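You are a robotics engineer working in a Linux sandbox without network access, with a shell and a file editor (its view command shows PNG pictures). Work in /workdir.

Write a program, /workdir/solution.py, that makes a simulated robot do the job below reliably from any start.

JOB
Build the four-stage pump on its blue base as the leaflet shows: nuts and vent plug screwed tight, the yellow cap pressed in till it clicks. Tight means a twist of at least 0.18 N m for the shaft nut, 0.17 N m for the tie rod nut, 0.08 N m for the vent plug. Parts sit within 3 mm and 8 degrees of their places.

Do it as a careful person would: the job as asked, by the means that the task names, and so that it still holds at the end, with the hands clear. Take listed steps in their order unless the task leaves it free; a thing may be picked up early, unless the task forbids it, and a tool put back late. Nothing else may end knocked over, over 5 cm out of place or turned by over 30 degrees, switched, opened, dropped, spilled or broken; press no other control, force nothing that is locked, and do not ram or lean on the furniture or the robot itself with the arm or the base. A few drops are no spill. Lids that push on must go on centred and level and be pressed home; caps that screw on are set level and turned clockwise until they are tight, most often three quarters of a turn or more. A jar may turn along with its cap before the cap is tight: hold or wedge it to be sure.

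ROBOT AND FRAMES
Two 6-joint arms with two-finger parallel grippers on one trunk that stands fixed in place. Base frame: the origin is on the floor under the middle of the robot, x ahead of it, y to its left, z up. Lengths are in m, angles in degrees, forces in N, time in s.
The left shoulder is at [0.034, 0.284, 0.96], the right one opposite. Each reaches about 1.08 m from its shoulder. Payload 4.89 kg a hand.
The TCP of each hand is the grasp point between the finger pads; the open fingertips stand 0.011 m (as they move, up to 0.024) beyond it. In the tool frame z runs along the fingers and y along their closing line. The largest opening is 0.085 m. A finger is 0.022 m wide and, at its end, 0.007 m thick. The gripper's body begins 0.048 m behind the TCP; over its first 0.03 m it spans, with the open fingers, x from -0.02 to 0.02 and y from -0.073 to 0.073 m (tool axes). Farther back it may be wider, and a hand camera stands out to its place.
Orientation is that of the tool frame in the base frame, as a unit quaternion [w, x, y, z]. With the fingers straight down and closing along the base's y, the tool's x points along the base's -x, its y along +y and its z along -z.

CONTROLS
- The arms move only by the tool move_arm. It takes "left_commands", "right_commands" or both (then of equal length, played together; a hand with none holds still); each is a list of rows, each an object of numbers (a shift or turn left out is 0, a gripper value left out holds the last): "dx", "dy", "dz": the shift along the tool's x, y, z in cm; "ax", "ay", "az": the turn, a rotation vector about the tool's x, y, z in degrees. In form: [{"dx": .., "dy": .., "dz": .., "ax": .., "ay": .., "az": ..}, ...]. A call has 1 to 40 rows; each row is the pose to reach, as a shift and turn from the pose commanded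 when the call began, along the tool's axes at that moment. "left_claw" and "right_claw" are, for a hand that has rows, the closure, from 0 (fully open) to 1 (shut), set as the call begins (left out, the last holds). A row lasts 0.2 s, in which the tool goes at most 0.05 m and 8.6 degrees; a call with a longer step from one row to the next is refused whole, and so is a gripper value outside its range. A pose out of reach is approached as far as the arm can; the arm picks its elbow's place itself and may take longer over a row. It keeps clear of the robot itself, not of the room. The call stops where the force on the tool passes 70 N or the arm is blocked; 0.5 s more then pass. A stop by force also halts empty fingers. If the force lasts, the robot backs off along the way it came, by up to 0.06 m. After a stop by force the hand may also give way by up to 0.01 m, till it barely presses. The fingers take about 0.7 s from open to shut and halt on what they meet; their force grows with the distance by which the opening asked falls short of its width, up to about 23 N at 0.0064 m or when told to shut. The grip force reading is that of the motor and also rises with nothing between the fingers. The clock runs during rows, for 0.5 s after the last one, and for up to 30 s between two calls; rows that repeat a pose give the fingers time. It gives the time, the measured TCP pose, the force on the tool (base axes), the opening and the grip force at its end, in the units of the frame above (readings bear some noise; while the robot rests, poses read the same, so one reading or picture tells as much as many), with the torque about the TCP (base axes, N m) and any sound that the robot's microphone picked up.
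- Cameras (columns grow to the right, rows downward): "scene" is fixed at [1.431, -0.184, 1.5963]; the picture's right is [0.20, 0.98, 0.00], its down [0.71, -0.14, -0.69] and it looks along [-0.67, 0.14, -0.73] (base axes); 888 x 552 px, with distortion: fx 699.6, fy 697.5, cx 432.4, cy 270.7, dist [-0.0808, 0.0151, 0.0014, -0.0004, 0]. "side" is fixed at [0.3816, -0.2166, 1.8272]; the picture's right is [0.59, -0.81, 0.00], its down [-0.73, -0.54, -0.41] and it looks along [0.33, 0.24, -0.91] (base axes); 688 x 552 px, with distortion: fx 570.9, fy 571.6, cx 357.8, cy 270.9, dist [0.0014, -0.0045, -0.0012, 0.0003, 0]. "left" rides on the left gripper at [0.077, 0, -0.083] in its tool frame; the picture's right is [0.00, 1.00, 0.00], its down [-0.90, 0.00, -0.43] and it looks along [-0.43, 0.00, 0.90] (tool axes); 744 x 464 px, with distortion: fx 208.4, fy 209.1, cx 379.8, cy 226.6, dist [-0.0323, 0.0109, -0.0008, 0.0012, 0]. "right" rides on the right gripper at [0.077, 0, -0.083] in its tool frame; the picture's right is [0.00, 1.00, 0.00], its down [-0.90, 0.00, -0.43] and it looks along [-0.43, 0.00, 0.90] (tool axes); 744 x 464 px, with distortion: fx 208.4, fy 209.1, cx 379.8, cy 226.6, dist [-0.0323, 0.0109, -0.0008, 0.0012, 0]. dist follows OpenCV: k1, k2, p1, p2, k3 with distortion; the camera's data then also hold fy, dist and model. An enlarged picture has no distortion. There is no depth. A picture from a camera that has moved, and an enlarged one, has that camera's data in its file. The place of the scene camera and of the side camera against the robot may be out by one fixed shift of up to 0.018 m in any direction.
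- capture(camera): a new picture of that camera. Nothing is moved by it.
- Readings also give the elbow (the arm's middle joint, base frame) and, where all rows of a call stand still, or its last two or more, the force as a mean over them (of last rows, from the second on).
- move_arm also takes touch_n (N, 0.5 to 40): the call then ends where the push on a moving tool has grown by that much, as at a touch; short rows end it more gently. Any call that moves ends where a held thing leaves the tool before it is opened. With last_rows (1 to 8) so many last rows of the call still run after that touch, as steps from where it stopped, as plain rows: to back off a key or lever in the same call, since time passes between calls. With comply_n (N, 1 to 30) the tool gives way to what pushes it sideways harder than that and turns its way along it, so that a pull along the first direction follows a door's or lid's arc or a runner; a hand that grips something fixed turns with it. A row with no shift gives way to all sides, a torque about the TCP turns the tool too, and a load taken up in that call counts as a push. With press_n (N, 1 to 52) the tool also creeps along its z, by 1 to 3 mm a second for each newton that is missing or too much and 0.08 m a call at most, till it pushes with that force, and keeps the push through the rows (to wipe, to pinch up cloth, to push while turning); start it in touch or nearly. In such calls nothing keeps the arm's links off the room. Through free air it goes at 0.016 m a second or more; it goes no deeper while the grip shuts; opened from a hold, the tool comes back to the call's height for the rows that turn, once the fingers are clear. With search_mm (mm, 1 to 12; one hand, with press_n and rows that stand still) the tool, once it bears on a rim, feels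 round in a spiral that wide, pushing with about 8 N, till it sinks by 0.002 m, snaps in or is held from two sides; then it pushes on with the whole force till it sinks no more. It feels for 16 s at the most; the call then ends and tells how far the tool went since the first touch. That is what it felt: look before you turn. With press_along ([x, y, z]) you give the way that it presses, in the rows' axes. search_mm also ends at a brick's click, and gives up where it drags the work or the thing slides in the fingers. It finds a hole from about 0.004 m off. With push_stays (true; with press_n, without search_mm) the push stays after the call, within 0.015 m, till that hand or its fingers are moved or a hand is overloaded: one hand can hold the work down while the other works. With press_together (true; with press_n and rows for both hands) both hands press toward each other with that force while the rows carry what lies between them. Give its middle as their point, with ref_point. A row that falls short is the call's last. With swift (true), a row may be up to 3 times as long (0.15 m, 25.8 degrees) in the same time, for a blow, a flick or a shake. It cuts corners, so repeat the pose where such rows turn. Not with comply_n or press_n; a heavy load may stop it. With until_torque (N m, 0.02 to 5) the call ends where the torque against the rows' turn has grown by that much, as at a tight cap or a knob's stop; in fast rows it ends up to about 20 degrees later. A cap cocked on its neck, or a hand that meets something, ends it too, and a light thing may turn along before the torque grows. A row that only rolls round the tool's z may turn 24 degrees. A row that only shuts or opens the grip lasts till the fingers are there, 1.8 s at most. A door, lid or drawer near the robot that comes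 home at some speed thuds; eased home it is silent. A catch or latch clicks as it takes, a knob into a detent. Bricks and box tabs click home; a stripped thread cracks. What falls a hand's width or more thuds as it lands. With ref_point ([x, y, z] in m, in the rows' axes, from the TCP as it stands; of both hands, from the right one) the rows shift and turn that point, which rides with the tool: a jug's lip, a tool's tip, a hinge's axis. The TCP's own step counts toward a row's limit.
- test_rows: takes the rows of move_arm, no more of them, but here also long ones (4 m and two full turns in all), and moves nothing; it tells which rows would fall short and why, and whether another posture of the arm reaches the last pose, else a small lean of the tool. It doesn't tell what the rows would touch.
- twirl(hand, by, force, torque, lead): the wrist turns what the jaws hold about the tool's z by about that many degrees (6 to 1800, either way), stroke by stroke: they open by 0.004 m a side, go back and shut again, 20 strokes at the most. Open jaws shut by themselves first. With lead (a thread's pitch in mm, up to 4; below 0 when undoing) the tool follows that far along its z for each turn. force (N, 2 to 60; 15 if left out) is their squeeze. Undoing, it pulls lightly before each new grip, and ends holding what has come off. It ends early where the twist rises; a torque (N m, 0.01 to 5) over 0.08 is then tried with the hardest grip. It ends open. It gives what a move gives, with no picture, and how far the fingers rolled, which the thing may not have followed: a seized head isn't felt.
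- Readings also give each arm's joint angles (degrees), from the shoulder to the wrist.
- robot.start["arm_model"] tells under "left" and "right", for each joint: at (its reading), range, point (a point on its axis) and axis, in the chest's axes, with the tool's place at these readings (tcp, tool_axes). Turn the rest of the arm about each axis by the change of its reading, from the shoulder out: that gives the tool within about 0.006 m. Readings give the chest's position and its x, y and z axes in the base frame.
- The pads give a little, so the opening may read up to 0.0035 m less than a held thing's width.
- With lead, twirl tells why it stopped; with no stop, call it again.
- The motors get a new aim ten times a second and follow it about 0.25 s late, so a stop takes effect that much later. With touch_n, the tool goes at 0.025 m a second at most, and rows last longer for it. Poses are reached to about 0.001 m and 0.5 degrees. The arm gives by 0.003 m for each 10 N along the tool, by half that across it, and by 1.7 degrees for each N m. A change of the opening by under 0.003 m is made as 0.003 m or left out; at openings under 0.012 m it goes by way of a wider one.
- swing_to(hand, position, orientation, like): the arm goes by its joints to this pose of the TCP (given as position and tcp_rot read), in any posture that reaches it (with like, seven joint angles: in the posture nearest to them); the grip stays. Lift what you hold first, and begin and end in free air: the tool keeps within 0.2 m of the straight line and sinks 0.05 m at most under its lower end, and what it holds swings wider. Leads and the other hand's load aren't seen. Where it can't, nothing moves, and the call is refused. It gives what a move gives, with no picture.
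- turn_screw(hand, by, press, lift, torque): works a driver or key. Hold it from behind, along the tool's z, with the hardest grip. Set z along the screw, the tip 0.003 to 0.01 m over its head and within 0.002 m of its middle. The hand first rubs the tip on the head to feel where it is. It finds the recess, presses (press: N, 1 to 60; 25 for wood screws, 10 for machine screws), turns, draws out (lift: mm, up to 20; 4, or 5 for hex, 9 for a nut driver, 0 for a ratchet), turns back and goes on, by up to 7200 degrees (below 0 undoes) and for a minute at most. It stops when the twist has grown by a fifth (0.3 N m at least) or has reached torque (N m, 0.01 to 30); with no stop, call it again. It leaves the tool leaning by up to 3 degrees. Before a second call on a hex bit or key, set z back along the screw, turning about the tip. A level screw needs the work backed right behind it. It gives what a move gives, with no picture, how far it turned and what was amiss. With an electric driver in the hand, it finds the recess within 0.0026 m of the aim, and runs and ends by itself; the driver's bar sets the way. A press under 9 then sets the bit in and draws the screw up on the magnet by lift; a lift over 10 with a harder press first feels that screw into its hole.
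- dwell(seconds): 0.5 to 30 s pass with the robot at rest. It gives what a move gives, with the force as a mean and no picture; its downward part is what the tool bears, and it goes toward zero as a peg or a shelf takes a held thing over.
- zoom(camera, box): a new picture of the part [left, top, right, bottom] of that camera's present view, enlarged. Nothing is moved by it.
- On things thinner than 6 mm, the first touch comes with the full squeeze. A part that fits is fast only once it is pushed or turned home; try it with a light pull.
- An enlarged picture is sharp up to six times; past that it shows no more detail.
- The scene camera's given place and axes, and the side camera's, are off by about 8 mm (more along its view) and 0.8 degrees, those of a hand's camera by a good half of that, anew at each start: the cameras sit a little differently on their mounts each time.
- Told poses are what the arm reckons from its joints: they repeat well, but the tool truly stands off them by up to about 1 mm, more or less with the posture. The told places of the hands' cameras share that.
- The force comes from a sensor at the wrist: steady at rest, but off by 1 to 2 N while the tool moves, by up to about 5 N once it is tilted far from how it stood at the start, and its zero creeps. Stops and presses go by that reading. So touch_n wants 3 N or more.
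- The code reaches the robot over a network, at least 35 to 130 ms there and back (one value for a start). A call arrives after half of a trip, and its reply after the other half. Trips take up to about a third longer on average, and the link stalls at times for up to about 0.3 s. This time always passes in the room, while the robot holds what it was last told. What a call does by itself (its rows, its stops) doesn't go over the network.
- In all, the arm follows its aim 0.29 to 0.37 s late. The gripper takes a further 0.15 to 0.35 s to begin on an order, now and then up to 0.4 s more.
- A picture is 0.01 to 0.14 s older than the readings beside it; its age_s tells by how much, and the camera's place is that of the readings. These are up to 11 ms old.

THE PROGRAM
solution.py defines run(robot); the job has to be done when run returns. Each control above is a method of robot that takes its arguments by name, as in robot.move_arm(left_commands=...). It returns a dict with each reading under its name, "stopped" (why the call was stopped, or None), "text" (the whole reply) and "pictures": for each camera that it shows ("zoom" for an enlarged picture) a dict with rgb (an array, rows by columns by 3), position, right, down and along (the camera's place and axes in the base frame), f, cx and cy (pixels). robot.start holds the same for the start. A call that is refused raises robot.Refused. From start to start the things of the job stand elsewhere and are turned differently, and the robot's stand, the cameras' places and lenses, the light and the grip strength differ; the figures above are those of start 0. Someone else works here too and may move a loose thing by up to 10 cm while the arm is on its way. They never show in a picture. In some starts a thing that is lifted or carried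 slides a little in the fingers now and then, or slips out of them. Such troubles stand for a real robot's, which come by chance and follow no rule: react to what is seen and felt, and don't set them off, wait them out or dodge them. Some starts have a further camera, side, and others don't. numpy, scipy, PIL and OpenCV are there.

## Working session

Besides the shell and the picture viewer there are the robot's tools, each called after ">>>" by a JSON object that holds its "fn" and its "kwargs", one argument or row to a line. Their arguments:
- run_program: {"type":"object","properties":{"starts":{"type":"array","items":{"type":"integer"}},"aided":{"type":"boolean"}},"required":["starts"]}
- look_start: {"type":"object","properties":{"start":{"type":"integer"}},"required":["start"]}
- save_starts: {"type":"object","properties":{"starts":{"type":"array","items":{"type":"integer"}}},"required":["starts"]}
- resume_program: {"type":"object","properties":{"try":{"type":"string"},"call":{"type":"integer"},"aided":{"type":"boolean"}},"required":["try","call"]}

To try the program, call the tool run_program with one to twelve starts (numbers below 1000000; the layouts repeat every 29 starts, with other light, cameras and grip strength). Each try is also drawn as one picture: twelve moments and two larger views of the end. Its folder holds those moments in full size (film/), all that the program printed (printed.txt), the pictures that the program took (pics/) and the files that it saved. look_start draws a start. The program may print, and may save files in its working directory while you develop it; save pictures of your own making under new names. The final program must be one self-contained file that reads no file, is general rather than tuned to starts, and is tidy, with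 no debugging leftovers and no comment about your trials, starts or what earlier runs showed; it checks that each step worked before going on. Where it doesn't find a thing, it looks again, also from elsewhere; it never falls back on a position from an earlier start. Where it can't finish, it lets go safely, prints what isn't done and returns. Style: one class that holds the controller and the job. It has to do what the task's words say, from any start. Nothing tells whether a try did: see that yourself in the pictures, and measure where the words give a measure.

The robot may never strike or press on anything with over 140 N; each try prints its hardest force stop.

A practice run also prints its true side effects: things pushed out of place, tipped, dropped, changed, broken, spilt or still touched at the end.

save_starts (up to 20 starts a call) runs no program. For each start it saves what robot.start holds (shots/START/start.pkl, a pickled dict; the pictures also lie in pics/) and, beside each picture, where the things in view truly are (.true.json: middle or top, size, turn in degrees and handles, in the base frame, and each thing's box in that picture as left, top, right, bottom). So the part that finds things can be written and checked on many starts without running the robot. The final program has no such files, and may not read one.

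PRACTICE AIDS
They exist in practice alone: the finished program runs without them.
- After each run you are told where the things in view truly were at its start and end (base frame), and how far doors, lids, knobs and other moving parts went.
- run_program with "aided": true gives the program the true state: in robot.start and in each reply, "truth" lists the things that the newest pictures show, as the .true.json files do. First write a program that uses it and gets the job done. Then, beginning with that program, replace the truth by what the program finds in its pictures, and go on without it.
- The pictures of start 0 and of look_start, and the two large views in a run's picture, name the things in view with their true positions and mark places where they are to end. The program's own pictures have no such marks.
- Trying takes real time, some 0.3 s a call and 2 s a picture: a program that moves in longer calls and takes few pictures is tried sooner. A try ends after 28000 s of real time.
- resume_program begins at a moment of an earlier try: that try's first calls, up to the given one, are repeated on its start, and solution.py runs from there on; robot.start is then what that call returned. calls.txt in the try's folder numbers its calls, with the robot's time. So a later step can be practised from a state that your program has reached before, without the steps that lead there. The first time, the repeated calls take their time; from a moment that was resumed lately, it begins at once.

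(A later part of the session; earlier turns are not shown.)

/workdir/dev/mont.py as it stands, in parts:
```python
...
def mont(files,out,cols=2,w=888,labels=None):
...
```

>>> {"fn": "run_program", "kwargs": {
  "starts": [0,3,5,8,11,12,16,18]
}}

```text
start 0: the program ran to its end; ended at 103 s after 78 calls; force stops 0; side effects: none; picture: runs/007_start0/film.png
truly, at the start (base frame, m): stage impeller middle [0.661, -0.101, 0.745], turned -108.0 degrees; stage sleeve middle [0.908, 0.159, 0.745], turned -70.0 degrees; stage chamber middle [0.798, -0.182, 0.752], turned 69.0 degrees; stage impeller middle [1.017, 0.356, 0.745], turned 145.0 degrees; stage sleeve middle [0.654, 0.332, 0.745], turned 100.0 degrees; stage chamber middle [0.787, -0.491, 0.752], turned 110.0 degrees; stage impeller middle [0.833, 0.173, 0.745], turned 55.0 degrees; stage sleeve middle [0.654, 0.002, 0.745], turned -180.0 degrees; stage chamber middle [0.936, 0.081, 0.752], turned 22.0 degrees; stage impeller middle [0.795, 0.344, 0.745], turned 91.0 degrees; stage sleeve middle [0.978, -0.003, 0.745], turned 28.0 degrees; stage chamber middle [0.73, -0.308, 0.752], turned 79.0 degrees; discharge head middle [0.89, -0.264, 0.76], turned -90.0 degrees; shaft nut middle [0.813, 0.08, 0.747], turned -132.0 degrees; tie rod nut middle [0.971, -0.147, 0.747], turned -135.0 degrees; tie rod nut middle [0.696, 0.062, 0.747], turned -53.0 degrees
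truly, at the end (base frame, m): stage impeller middle [0.661, -0.101, 0.745], turned -108.0 degrees; stage sleeve middle [0.908, 0.159, 0.745], turned -70.0 degrees; stage chamber middle [0.798, -0.182, 0.752], turned 69.0 degrees; stage impeller middle [1.017, 0.356, 0.745], turned 145.0 degrees; stage sleeve middle [0.654, 0.332, 0.745], turned 100.0 degrees; stage chamber middle [0.787, -0.491, 0.752], turned 110.0 degrees; stage impeller middle [0.833, 0.173, 0.745], turned 55.0 degrees; stage sleeve middle [0.654, 0.002, 0.745], turned -180.0 degrees; stage chamber middle [0.936, 0.081, 0.752], turned 22.0 degrees; stage impeller middle [0.795, 0.344, 0.745], turned 91.0 degrees; stage sleeve middle [0.978, -0.003, 0.745], turned 28.0 degrees; stage chamber middle [0.73, -0.308, 0.752], turned 79.0 degrees; discharge head middle [0.89, -0.264, 0.76], turned -90.0 degrees; shaft nut middle [0.813, 0.08, 0.747], turned -132.0 degrees; tie rod nut middle [0.971, -0.147, 0.747], turned -135.0 degrees; tie rod nut middle [0.696, 0.062, 0.747], turned -53.0 degrees
[]

start 3: the program ran to its end; ended at 39 s after 29 calls; force stops 0; side effects: none; picture: runs/007_start3/film.png
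truly, at the start (base frame, m): stage impeller middle [0.961, 0.412, 0.745], turned 71.0 degrees; stage sleeve middle [0.854, 0.236, 0.745], turned 92.0 degrees; stage chamber middle [0.762, -0.189, 0.752], turned 165.0 degrees; stage impeller middle [0.775, 0.176, 0.745], turned -26.0 degrees; stage sleeve middle [0.708, 0.033, 0.745], turned 170.0 degrees; stage chamber middle [0.656, -0.231, 0.752], turned 47.0 degrees; stage impeller middle [0.699, 0.132, 0.745], turned 106.0 degrees; stage sleeve middle [0.655, 0.261, 0.745], turned 28.0 degrees; stage chamber middle [0.689, -0.102, 0.752], turned -5.0 degrees; stage impeller middle [0.964, 0.225, 0.745], turned 177.0 degrees; stage sleeve middle [0.745, 0.241, 0.745], turned -30.0 degrees; stage chamber middle [0.946, -0.016, 0.752], turned -161.0 degrees; discharge head middle [0.922, -0.145, 0.76], turned 24.0 degrees; shaft nut middle [0.781, 0.451, 0.747], turned -124.0 degrees; tie rod nut middle [0.633, 0.105, 0.747], turned 141.0 degrees; tie rod nut middle [0.64, 0.053, 0.747], turned -51.0 degrees
truly, at the end (base frame, m): stage impeller middle [0.961, 0.412, 0.745], turned 71.0 degrees; stage sleeve middle [0.854, 0.236, 0.745], turned 92.0 degrees; stage chamber middle [0.762, -0.189, 0.752], turned 165.0 degrees; stage impeller middle [0.775, 0.176, 0.745], turned -26.0 degrees; stage sleeve middle [0.708, 0.033, 0.745], turned 170.0 degrees; stage chamber middle [0.656, -0.231, 0.752], turned 47.0 degrees; stage impeller middle [0.699, 0.132, 0.745], turned 106.0 degrees; stage sleeve middle [0.655, 0.261, 0.745], turned 28.0 degrees; stage chamber middle [0.689, -0.102, 0.752], turned -5.0 degrees; stage impeller middle [0.964, 0.225, 0.745], turned 177.0 degrees; stage sleeve middle [0.745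, 0.241, 0.745], turned -30.0 degrees; stage chamber middle [0.946, -0.016, 0.752], turned -161.0 degrees; discharge head middle [0.922, -0.145, 0.76], turned 24.0 degrees; shaft nut middle [0.781, 0.451, 0.747], turned -124.0 degrees; tie rod nut middle [0.633, 0.105, 0.747], turned 141.0 degrees; tie rod nut middle [0.64, 0.053, 0.747], turned -51.0 degrees
[]

start 5: the program ran to its end; ended at 40 s after 29 calls; force stops 0; side effects: none; picture: runs/007_start5/film.png
truly, at the start (base frame, m): stage impeller middle [1.101, 0.366, 0.745], turned 122.0 degrees; stage sleeve middle [0.82, 0.211, 0.745], turned -155.0 degrees; stage chamber middle [0.675, 0.107, 0.752], turned 76.0 degrees; stage impeller middle [0.891, 0.394, 0.745], turned 174.0 degrees; stage sleeve middle [0.942, -0.06, 0.745], turned -133.0 degrees; stage chamber middle [0.695, -0.418, 0.752], turned -17.0 degrees; stage impeller middle [0.806, 0.376, 0.745], turned -71.0 degrees; stage sleeve middle [0.878, 0.291, 0.745], turned 27.0 degrees; stage chamber middle [0.692, -0.134, 0.752], turned -163.0 degrees; stage impeller middle [0.798, 0.306, 0.745], turned 88.0 degrees; stage sleeve middle [0.685, 0.401, 0.745], turned 64.0 degrees; stage chamber middle [0.975, -0.336, 0.752], turned -110.0 degrees; discharge head middle [0.852, -0.167, 0.76], turned 6.0 degrees; shaft nut middle [0.77, 0.228, 0.747], turned -129.0 degrees; tie rod nut middle [0.744, 0.357, 0.747], turned -15.0 degrees; tie rod nut middle [0.776, -0.063, 0.747], turned 167.0 degrees
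truly, at the end (base frame, m): stage impeller middle [1.101, 0.366, 0.745], turned 122.0 degrees; stage sleeve middle [0.82, 0.211, 0.745], turned -155.0 degrees; stage chamber middle [0.675, 0.107, 0.752], turned 76.0 degrees; stage impeller middle [0.891, 0.394, 0.745], turned 174.0 degrees; stage sleeve middle [0.942, -0.06, 0.745], turned -133.0 degrees; stage chamber middle [0.695, -0.418, 0.752], turned -17.0 degrees; stage impeller middle [0.806, 0.376, 0.745], turned -71.0 degrees; stage sleeve middle [0.878, 0.291, 0.745], turned 27.0 degrees; stage chamber middle [0.692, -0.134, 0.752], turned -163.0 degrees; stage impeller middle [0.798, 0.306, 0.745], turned 88.0 degrees; stage sleeve middle [0.685, 0.401, 0.745], turned 64.0 degrees; stage chamber middle [0.975, -0.336, 0.752], turned -110.0 degrees; discharge head middle [0.852, -0.167, 0.76], turned 6.0 degrees; shaft nut middle [0.77, 0.228, 0.747], turned -129.0 degrees; tie rod nut middle [0.744, 0.357, 0.747], turned -15.0 degrees; tie rod nut middle [0.776, -0.063, 0.747], turned 167.0 degrees
[]

start 8: the program ran to its end; ended at 40 s after 29 calls; force stops 0; side effects: none; picture: runs/007_start8/film.png
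truly, at the start (base frame, m): stage impeller middle [0.681, 0.16, 0.745], turned -139.0 degrees; stage sleeve middle [0.782, 0.358, 0.745], turned -132.0 degrees; stage chamber middle [0.952, -0.005, 0.752], turned -52.0 degrees; stage impeller middle [0.67, 0.363, 0.745], turned 88.0 degrees; stage sleeve middle [0.796, 0.319, 0.745], turned 42.0 degrees; stage chamber middle [0.746, -0.384, 0.752], turned 176.0 degrees; stage impeller middle [0.811, 0.199, 0.745], turned 160.0 degrees; stage sleeve middle [0.692, 0.065, 0.745], turned 94.0 degrees; stage chamber middle [0.691, -0.03, 0.752], turned -66.0 degrees; stage impeller middle [0.943, 0.407, 0.745], turned -119.0 degrees; stage sleeve middle [0.894, 0.479, 0.745], turned -135.0 degrees; stage chamber middle [0.785, -0.224, 0.752], turned 11.0 degrees; discharge head middle [0.923, -0.365, 0.76], turned 52.0 degrees; shaft nut middle [0.757, 0.266, 0.747], turned 67.0 degrees; tie rod nut middle [0.93, -0.122, 0.747], turned 4.0 degrees; tie rod nut middle [0.92, 0.08, 0.747], turned -110.0 degrees
truly, at the end (base frame, m): stage impeller middle [0.681, 0.16, 0.745], turned -139.0 degrees; stage sleeve middle [0.782, 0.358, 0.745], turned -132.0 degrees; stage chamber middle [0.952, -0.005, 0.752], turned -52.0 degrees; stage impeller middle [0.67, 0.363, 0.745], turned 88.0 degrees; stage sleeve middle [0.796, 0.319, 0.745], turned 42.0 degrees; stage chamber middle [0.746, -0.384, 0.752], turned 176.0 degrees; stage impeller middle [0.811, 0.199, 0.745], turned 160.0 degrees; stage sleeve middle [0.692, 0.065, 0.745], turned 94.0 degrees; stage chamber middle [0.691, -0.03, 0.752], turned -66.0 degrees; stage impeller middle [0.943, 0.407, 0.745], turned -119.0 degrees; stage sleeve middle [0.894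, 0.479, 0.745], turned -135.0 degrees; stage chamber middle [0.785, -0.224, 0.752], turned 11.0 degrees; discharge head middle [0.923, -0.365, 0.76], turned 52.0 degrees; shaft nut middle [0.757, 0.266, 0.747], turned 67.0 degrees; tie rod nut middle [0.93, -0.122, 0.747], turned 4.0 degrees; tie rod nut middle [0.92, 0.08, 0.747], turned -110.0 degrees
[]

start 11: the program ran to its end; ended at 37 s after 29 calls; force stops 0; side effects: none; picture: runs/007_start11/film.png
truly, at the start (base frame, m): stage impeller middle [0.852, 0.503, 0.745], turned 159.0 degrees; stage sleeve middle [0.954, 0.284, 0.745], turned 8.0 degrees; stage chamber middle [0.786, -0.031, 0.752], turned 97.0 degrees; stage impeller middle [0.773, 0.16, 0.745], turned 62.0 degrees; stage sleeve middle [0.891, 0.378, 0.745], turned 28.0 degrees; stage chamber middle [0.867, -0.281, 0.752], turned 154.0 degrees; stage impeller middle [0.755, 0.318, 0.745], turned 36.0 degrees; stage sleeve middle [0.945, 0.334, 0.745], turned 128.0 degrees; stage chamber middle [0.721, -0.295, 0.752], turned 160.0 degrees; stage impeller middle [0.792, 0.391, 0.745], turned 92.0 degrees; stage sleeve middle [0.825, 0.318, 0.745], turned 38.0 degrees; stage chamber middle [0.808, -0.131, 0.752], turned 78.0 degrees; discharge head middle [0.93, -0.018, 0.76], turned 21.0 degrees; shaft nut middle [0.759, 0.535, 0.747], turned -102.0 degrees; tie rod nut middle [0.795, 0.229, 0.747], turned 85.0 degrees; tie rod nut middle [0.772, 0.043, 0.747], turned 11.0 degrees
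truly, at the end (base frame, m): stage impeller middle [0.852, 0.503, 0.745], turned 159.0 degrees; stage sleeve middle [0.954, 0.284, 0.745], turned 8.0 degrees; stage chamber middle [0.786, -0.031, 0.752], turned 97.0 degrees; stage impeller middle [0.773, 0.16, 0.745], turned 62.0 degrees; stage sleeve middle [0.891, 0.378, 0.745], turned 28.0 degrees; stage chamber middle [0.867, -0.281, 0.752], turned 154.0 degrees; stage impeller middle [0.755, 0.318, 0.745], turned 36.0 degrees; stage sleeve middle [0.945, 0.334, 0.745], turned 128.0 degrees; stage chamber middle [0.721, -0.295, 0.752], turned 160.0 degrees; stage impeller middle [0.792, 0.391, 0.745], turned 92.0 degrees; stage sleeve middle [0.825, 0.318, 0.745], turned 38.0 degrees; stage chamber middle [0.808, -0.131, 0.752], turned 78.0 degrees; discharge head middle [0.93, -0.018, 0.76], turned 21.0 degrees; shaft nut middle [0.759, 0.535, 0.747], turned -102.0 degrees; tie rod nut middle [0.795, 0.229, 0.747], turned 85.0 degrees; tie rod nut middle [0.772, 0.043, 0.747], turned 11.0 degrees
[]

start 12: the program ran to its end; ended at 39 s after 29 calls; force stops 0; side effects: none; picture: runs/007_start12/film.png
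truly, at the start (base frame, m): stage impeller middle [0.885, 0.177, 0.745], turned 178.0 degrees; stage sleeve middle [0.938, 0.083, 0.745], turned 148.0 degrees; stage chamber middle [0.67, 0.186, 0.752], turned -34.0 degrees; stage impeller middle [0.863, 0.341, 0.745], turned -124.0 degrees; stage sleeve middle [0.75, 0.031, 0.745], turned -63.0 degrees; stage chamber middle [0.834, -0.107, 0.752], turned 154.0 degrees; stage impeller middle [0.747, 0.391, 0.745], turned 3.0 degrees; stage sleeve middle [0.957, 0.034, 0.745], turned 108.0 degrees; stage chamber middle [0.757, -0.22, 0.752], turned 81.0 degrees; stage impeller middle [0.853, 0.25, 0.745], turned -107.0 degrees; stage sleeve middle [0.741, 0.078, 0.745], turned 102.0 degrees; stage chamber middle [0.656, -0.057, 0.752], turned 95.0 degrees; discharge head middle [1.014, -0.233, 0.76], turned -13.0 degrees; shaft nut middle [0.682, 0.098, 0.747], turned -165.0 degrees; tie rod nut middle [0.745, 0.258, 0.747], turned -178.0 degrees; tie rod nut middle [0.882, -0.184, 0.747], turned 149.0 degrees
truly, at the end (base frame, m): stage impeller middle [0.885, 0.177, 0.745], turned 178.0 degrees; stage sleeve middle [0.938, 0.083, 0.745], turned 148.0 degrees; stage chamber middle [0.67, 0.186, 0.752], turned -34.0 degrees; stage impeller middle [0.863, 0.341, 0.745], turned -124.0 degrees; stage sleeve middle [0.75, 0.031, 0.745], turned -63.0 degrees; stage chamber middle [0.834, -0.107, 0.752], turned 154.0 degrees; stage impeller middle [0.747, 0.391, 0.745], turned 3.0 degrees; stage sleeve middle [0.957, 0.034, 0.745], turned 108.0 degrees; stage chamber middle [0.757, -0.22, 0.752], turned 81.0 degrees; stage impeller middle [0.853, 0.25, 0.745], turned -107.0 degrees; stage sleeve middle [0.741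, 0.078, 0.745], turned 102.0 degrees; stage chamber middle [0.656, -0.057, 0.752], turned 95.0 degrees; discharge head middle [1.014, -0.233, 0.76], turned -13.0 degrees; shaft nut middle [0.682, 0.098, 0.747], turned -165.0 degrees; tie rod nut middle [0.745, 0.258, 0.747], turned -178.0 degrees; tie rod nut middle [0.882, -0.184, 0.747], turned 149.0 degrees
[]

start 16: the program ran to its end; ended at 39 s after 29 calls; force stops 0; side effects: none; picture: runs/007_start16/film.png
truly, at the start (base frame, m): stage impeller middle [0.723, 0.152, 0.745], turned 176.0 degrees; stage sleeve middle [0.669, 0.244, 0.745], turned -11.0 degrees; stage chamber middle [1.019, -0.237, 0.752], turned 139.0 degrees; stage impeller middle [0.862, 0.351, 0.745], turned -96.0 degrees; stage sleeve middle [0.896, 0.171, 0.745], turned -120.0 degrees; stage chamber middle [0.699, -0.201, 0.752], turned -166.0 degrees; stage impeller middle [0.683, -0.096, 0.745], turned 140.0 degrees; stage sleeve middle [0.694, 0.088, 0.745], turned 42.0 degrees; stage chamber middle [0.871, -0.107, 0.752], turned -92.0 degrees; stage impeller middle [0.702, 0.36, 0.745], turned 101.0 degrees; stage sleeve middle [0.93, 0.468, 0.745], turned -10.0 degrees; stage chamber middle [0.792, -0.166, 0.752], turned -84.0 degrees; discharge head middle [0.792, -0.423, 0.76], turned 167.0 degrees; shaft nut middle [0.81, 0.234, 0.747], turned -155.0 degrees; tie rod nut middle [0.785, 0.166, 0.747], turned -94.0 degrees; tie rod nut middle [0.918, 0.216, 0.747], turned 144.0 degrees
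truly, at the end (base frame, m): stage impeller middle [0.723, 0.152, 0.745], turned 176.0 degrees; stage sleeve middle [0.669, 0.244, 0.745], turned -11.0 degrees; stage chamber middle [1.019, -0.237, 0.752], turned 139.0 degrees; stage impeller middle [0.862, 0.351, 0.745], turned -96.0 degrees; stage sleeve middle [0.896, 0.171, 0.745], turned -120.0 degrees; stage chamber middle [0.699, -0.201, 0.752], turned -166.0 degrees; stage impeller middle [0.683, -0.096, 0.745], turned 140.0 degrees; stage sleeve middle [0.694, 0.088, 0.745], turned 42.0 degrees; stage chamber middle [0.871, -0.107, 0.752], turned -92.0 degrees; stage impeller middle [0.702, 0.36, 0.745], turned 101.0 degrees; stage sleeve middle [0.93, 0.468, 0.745], turned -10.0 degrees; stage chamber middle [0.792, -0.166, 0.752], turned -84.0 degrees; discharge head middle [0.792, -0.423, 0.76], turned 167.0 degrees; shaft nut middle [0.81, 0.234, 0.747], turned -155.0 degrees; tie rod nut middle [0.785, 0.166, 0.747], turned -94.0 degrees; tie rod nut middle [0.918, 0.216, 0.747], turned 144.0 degrees
[]

start 18: the program ran to its end; ended at 41 s after 29 calls; force stops 0; side effects: none; picture: runs/007_start18/film.png
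truly, at the start (base frame, m): stage impeller middle [0.717, 0.479, 0.745], turned -53.0 degrees; stage sleeve middle [0.996, 0.521, 0.745], turned -51.0 degrees; stage chamber middle [0.978, -0.328, 0.752], turned 19.0 degrees; stage impeller middle [1.12, 0.408, 0.745], turned 87.0 degrees; stage sleeve middle [0.814, 0.31, 0.745], turned 162.0 degrees; stage chamber middle [0.736, 0.045, 0.752], turned 12.0 degrees; stage impeller middle [0.907, 0.246, 0.745], turned 90.0 degrees; stage sleeve middle [0.874, 0.494, 0.745], turned 33.0 degrees; stage chamber middle [0.845, -0.346, 0.752], turned -169.0 degrees; stage impeller middle [0.789, 0.233, 0.745], turned 140.0 degrees; stage sleeve middle [0.785, 0.404, 0.745], turned -152.0 degrees; stage chamber middle [0.825, -0.052, 0.752], turned -109.0 degrees; discharge head middle [0.995, 0.01, 0.76], turned 83.0 degrees; shaft nut middle [0.839, 0.392, 0.747], turned -171.0 degrees; tie rod nut middle [0.771, 0.113, 0.747], turned -178.0 degrees; tie rod nut middle [0.767, 0.363, 0.747], turned -13.0 degrees
truly, at the end (base frame, m): stage impeller middle [0.717, 0.479, 0.745], turned -53.0 degrees; stage sleeve middle [0.996, 0.521, 0.745], turned -51.0 degrees; stage chamber middle [0.978, -0.328, 0.752], turned 19.0 degrees; stage impeller middle [1.12, 0.408, 0.745], turned 87.0 degrees; stage sleeve middle [0.814, 0.31, 0.745], turned 162.0 degrees; stage chamber middle [0.736, 0.045, 0.752], turned 12.0 degrees; stage impeller middle [0.907, 0.246, 0.745], turned 90.0 degrees; stage sleeve middle [0.874, 0.494, 0.745], turned 33.0 degrees; stage chamber middle [0.845, -0.346, 0.752], turned -169.0 degrees; stage impeller middle [0.789, 0.233, 0.745], turned 140.0 degrees; stage sleeve middle [0.785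, 0.404, 0.745], turned -152.0 degrees; stage chamber middle [0.825, -0.052, 0.752], turned -109.0 degrees; discharge head middle [0.995, 0.01, 0.76], turned 83.0 degrees; shaft nut middle [0.839, 0.392, 0.747], turned -171.0 degrees; tie rod nut middle [0.771, 0.113, 0.747], turned -178.0 degrees; tie rod nut middle [0.767, 0.363, 0.747], turned -13.0 degrees
[]
```

```bash
cd /workdir; python3 - <<'E'
import pickle,sys,glob
sys.path.insert(0,'dev'); from mont import mont
S=pickle.load(open('runs/007_start0/shots.pkl','rb'))
s=S[14:]
mont([x['rgb'][...,::-1].copy() for x in s],'/tmp/a.png',4,480,[x['tag'] for x in s])
s=pickle.load(open('runs/007_start18/shots.pkl','rb'))
mont([x['rgb'][...,::-1].copy() for x in s],'/tmp/b.png',4,480,[x['tag'] for x in s])
E
```

```text
(no output)
```

View /tmp/a.png

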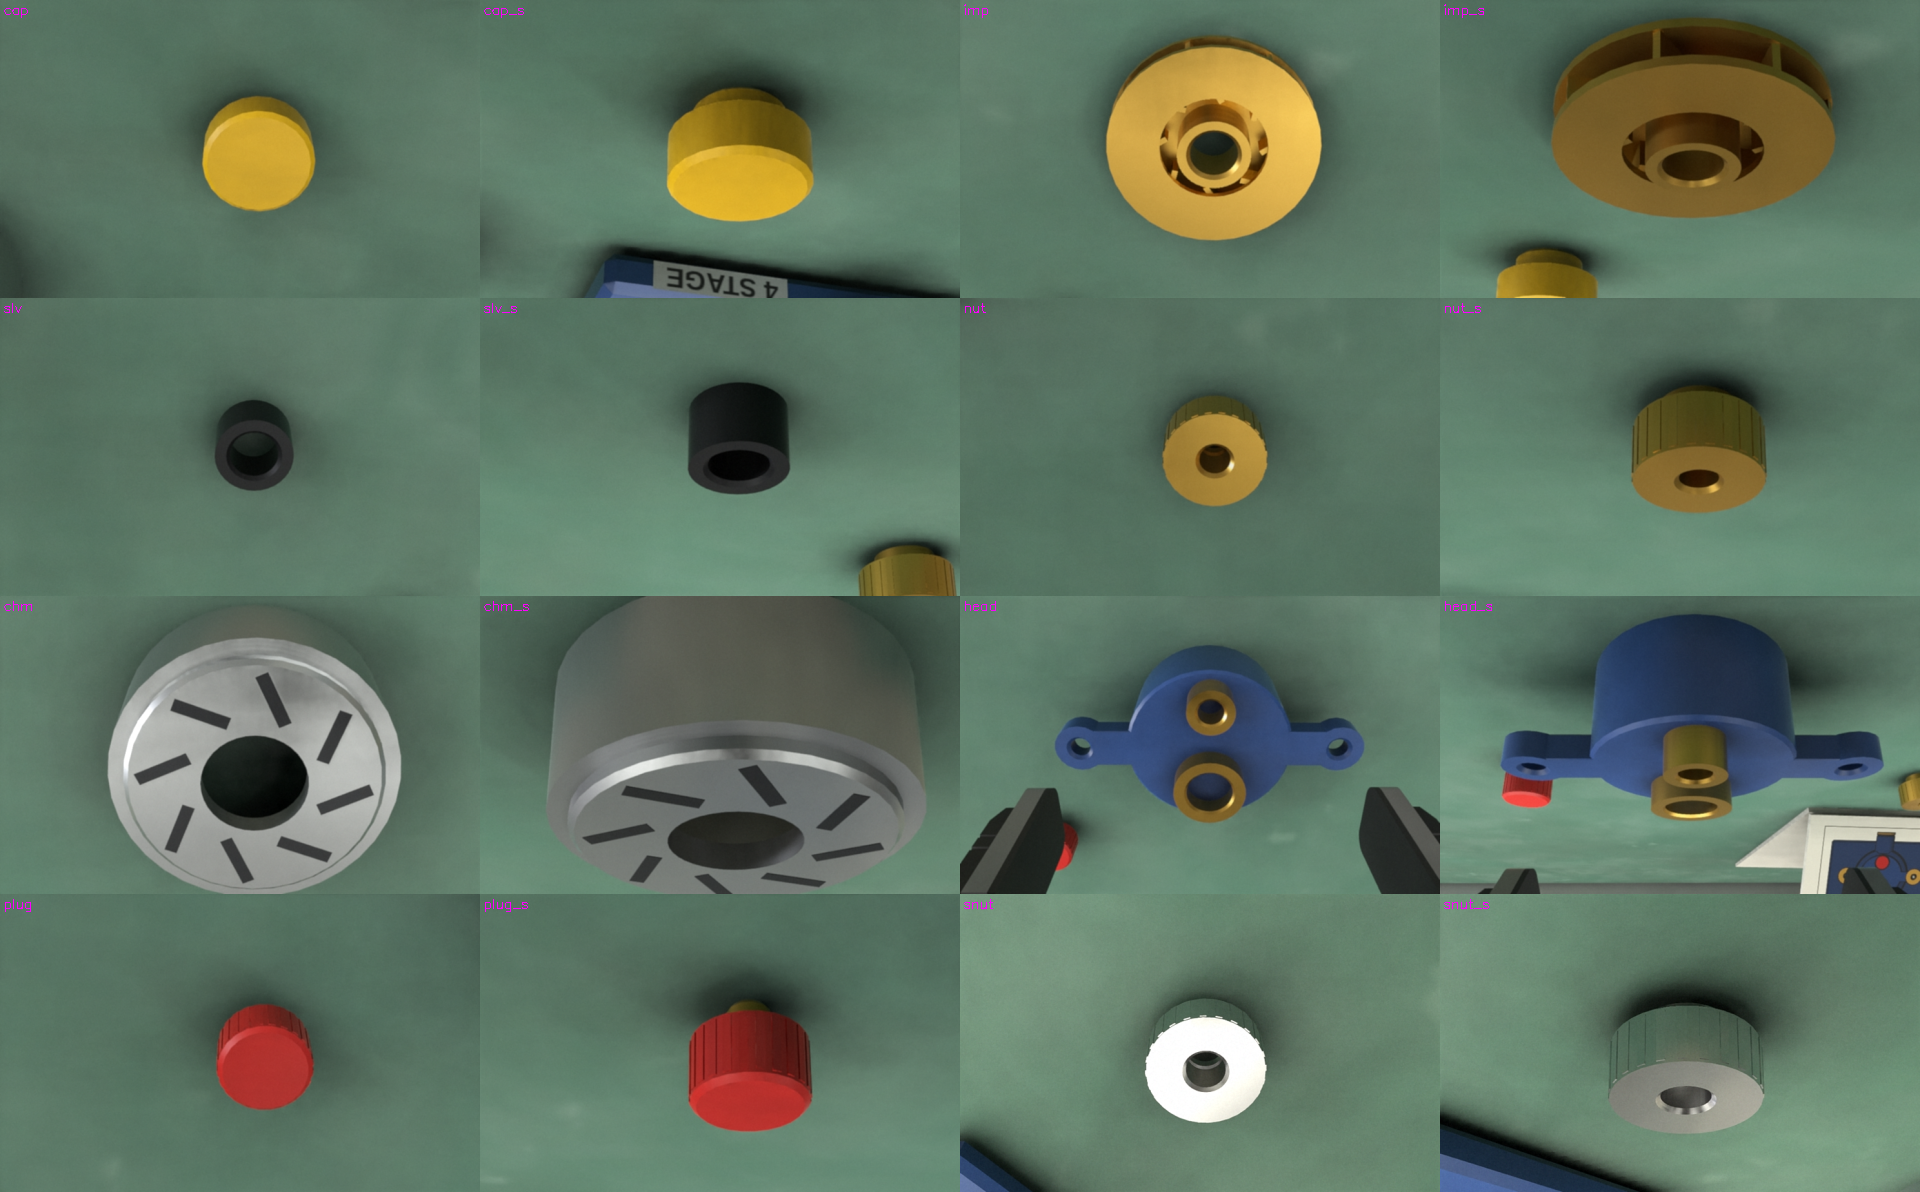

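View /tmp/b.png

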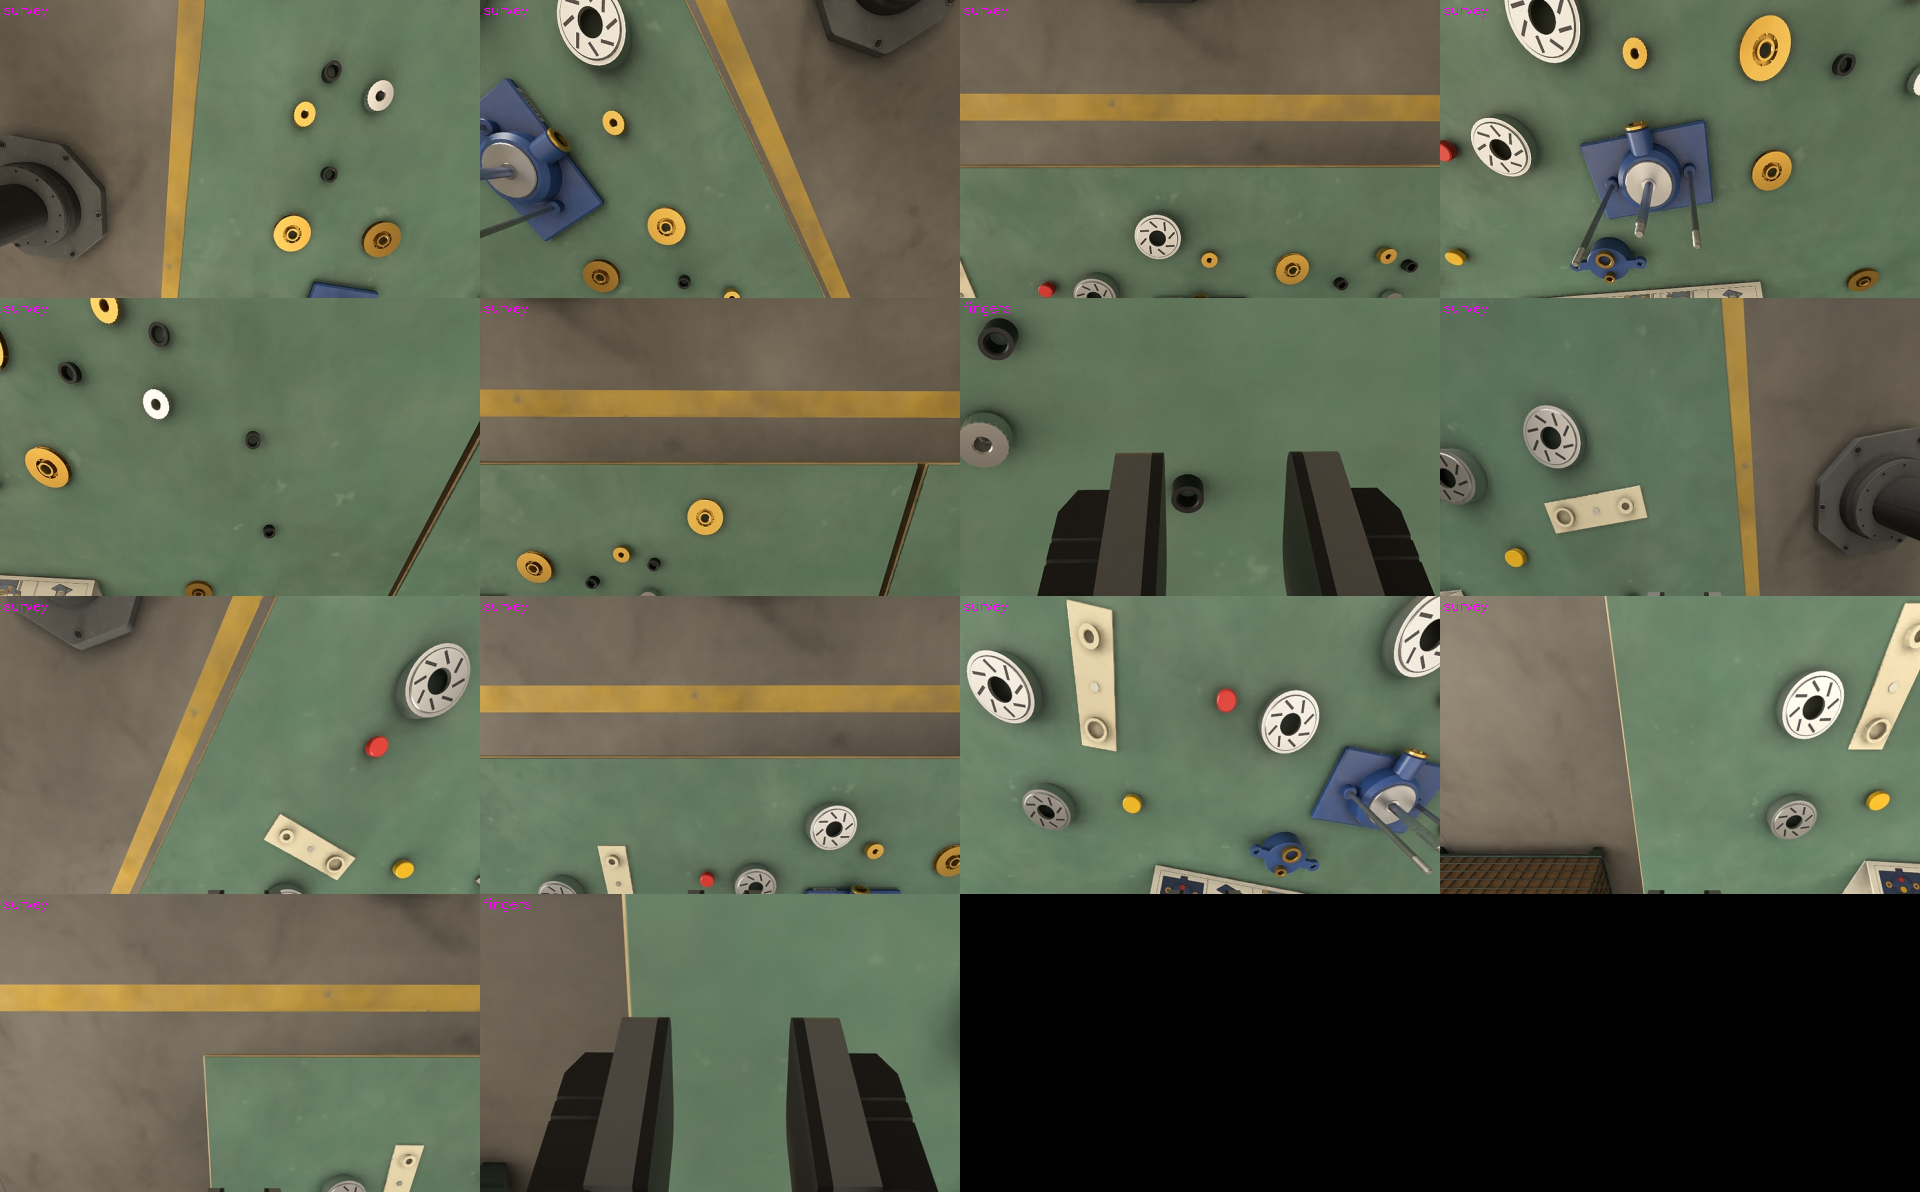

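```bash
cd /workdir; cat > dev/prof.py <<'E'
import pickle,numpy as np,cv2
from scipy.spatial.transform import Rotation as Rot
from scipy.optimize import least_squares
S=pickle.load(open('runs/007_start0/shots.pkl','rb'))[14:]
S={s['tag']:s for s in S}
def cam(t):
    c=S[t];R=np.array([c['right'],c['down'],c['along']]).T;p=c['position']+R@np.array([-2.03,.91,-2.46])/1e3;R=R@Rot.from_rotvec([.091,-.092,.293],degrees=True).as_matrix();return c,p,R
def pr(t,P):
    c,p,R=cam(t);q=(P-p)@R;return (c['f']*q[...,:2]/q[...,2:]+[c['cx'],c['cy']])/1.55
a=np.linspace(0,6.283,360)
def ext(t,xy,r,z):
    uv=pr(t,np.c_[xy[0]+r*np.cos(a),xy[1]+r*np.sin(a),.74+z+0*a]);return np.r_[uv.min(0),uv.max(0)]
N=None
# left, top, right, bottom extents of each circle: upright view, leaning view
D={'cap':((.7306,-.1128),{'rim':((202,110,315,N),(187,145,334,N)),'top':((207,117,311,211),(193,153,328,221)),'low':((N,96,N,N),(N,99,N,N))}),
'imp':((.661,-.101),{'rim':((146,46,361,240),(111,63,395,217)),'low':((N,36,N,N),(N,17,N,N)),'eye':((199,99,308,196),(181,112,324,N)),'hub':((217,122,291,188),(205,142,302,188))}),
'slv':((.654,.002),{'rim':((215,122,294,193),(208,143,310,196)),'low':((N,102,N,N),(N,84,N,N))}),
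'nut':((.696,.062),{'rim':((203,115,308,208),(192,148,327,215)),'low':((N,96,N,N),(N,92,N,N)),'hole':((235,145,274,180),(234,171,283,196))}),
'chm':((.73,-.308),{'rim':((108,41,401,N),(66,124,447,N)),'top':((128,67,381,N),(92,163,420,N)),'hole':((201,140,309,234),(188,216,324,274))}),
'plug':((.9523,-.3377),{'rim':((216,131,314,N),(209,178,332,N)),'top':((220,138,310,216),(213,185,327,237)),'low':((N,110,N,N),(N,116,N,N))}),
}
for n,(xy,cs) in D.items():
    def res(x):
        r=[]
        for i,(k,vs) in enumerate(cs.items()):
            rr=x[2] if k=='low' else x[2+2*i]
            for t,v in zip((n,n+'_s'),vs):
                e=ext(t,x[:2],rr,x[3+2*i]); r+=[e[j]-v[j] for j in range(4) if v[j] is not None]
        return r
    s=least_squares(res,np.r_[xy,[.01,.01]*len(cs)],x_scale=.001)
    print(n,s.x[:2].round(4),{k:(s.x[2+2*i:4+2*i]*1e3).round(1).tolist() for i,k in enumerate(cs)},np.std(s.fun).round(2))
H={'body':((169,74,330,N),(151,119,357,N)),'vent':((226,93,276,140),(223,167,288,189)),'port':((213,167,286,227),(211,N,292,224)),'e1':((95,129,N,174),(61,N,N,182)),'e2':((N,129,404,174),(N,N,443,182)),'h1':((108,140,134,162),(77,166,110,177)),'h2':((366,140,391,162),(394,166,428,177))}
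for k,vs in H.items():
    def res(x): return [ext(t,x[:2],x[2],x[3])[j]-v[j] for t,v in zip(('head','head_s'),vs) for j in range(4) if v[j] is not None]
    s=least_squares(res,[.89,-.264,.01,.03],x_scale=.001);print(k,(s.x*1e3).round(1),np.std(s.fun).round(2))
cv2.imwrite('/tmp/a.png',np.hstack([S['head']['rgb'],S['head_s']['rgb']])[...,::-1])
E
python3 dev/prof.py
```

```text
cap [ 0.7302 -0.1124] {'rim': [12.1, 14.2], 'top': [11.1, 15.2], 'low': [-7.5, 6.1]} 0.71
imp [ 0.6617 -0.101 ] {'rim': [23.8, 7.2], 'low': [2017.5, -0.7], 'eye': [12.1, 7.3], 'hub': [8.1, 10.0]} 1.16
slv [0.6545 0.0024] {'rim': [8.6, 10.7], 'low': [10.0, -0.4]} 0.34
nut [0.6963 0.0617] {'rim': [11.3, 14.0], 'low': [-9079.5, 3.7], 'hole': [4.2, 13.9]} 0.37
chm [ 0.7303 -0.3083] {'rim': [30.1, 22.2], 'top': [25.8, 25.2], 'hole': [10.9, 25.4]} 0.94
plug [ 0.9525 -0.3354] {'rim': [10.3, 18.1], 'top': [9.4, 18.8], 'low': [41.1, 7.0]} 0.93
body [ 890.4 -263.7   29.6   29.2] 1.32
vent [ 871.9 -263.6    8.1   39.6] 1.04
port [ 905.2 -264.    13.1   37.9] 0.68
e1 [ 891.2 -310.9    9.5   28.9] 0.58
e2 [ 891.4 -217.1    9.5   29. ] 0.31
h1 [ 890.2 -310.8    4.6   29.7] 0.44
h2 [ 890.3 -216.9    4.6   29.9] 0.85
```

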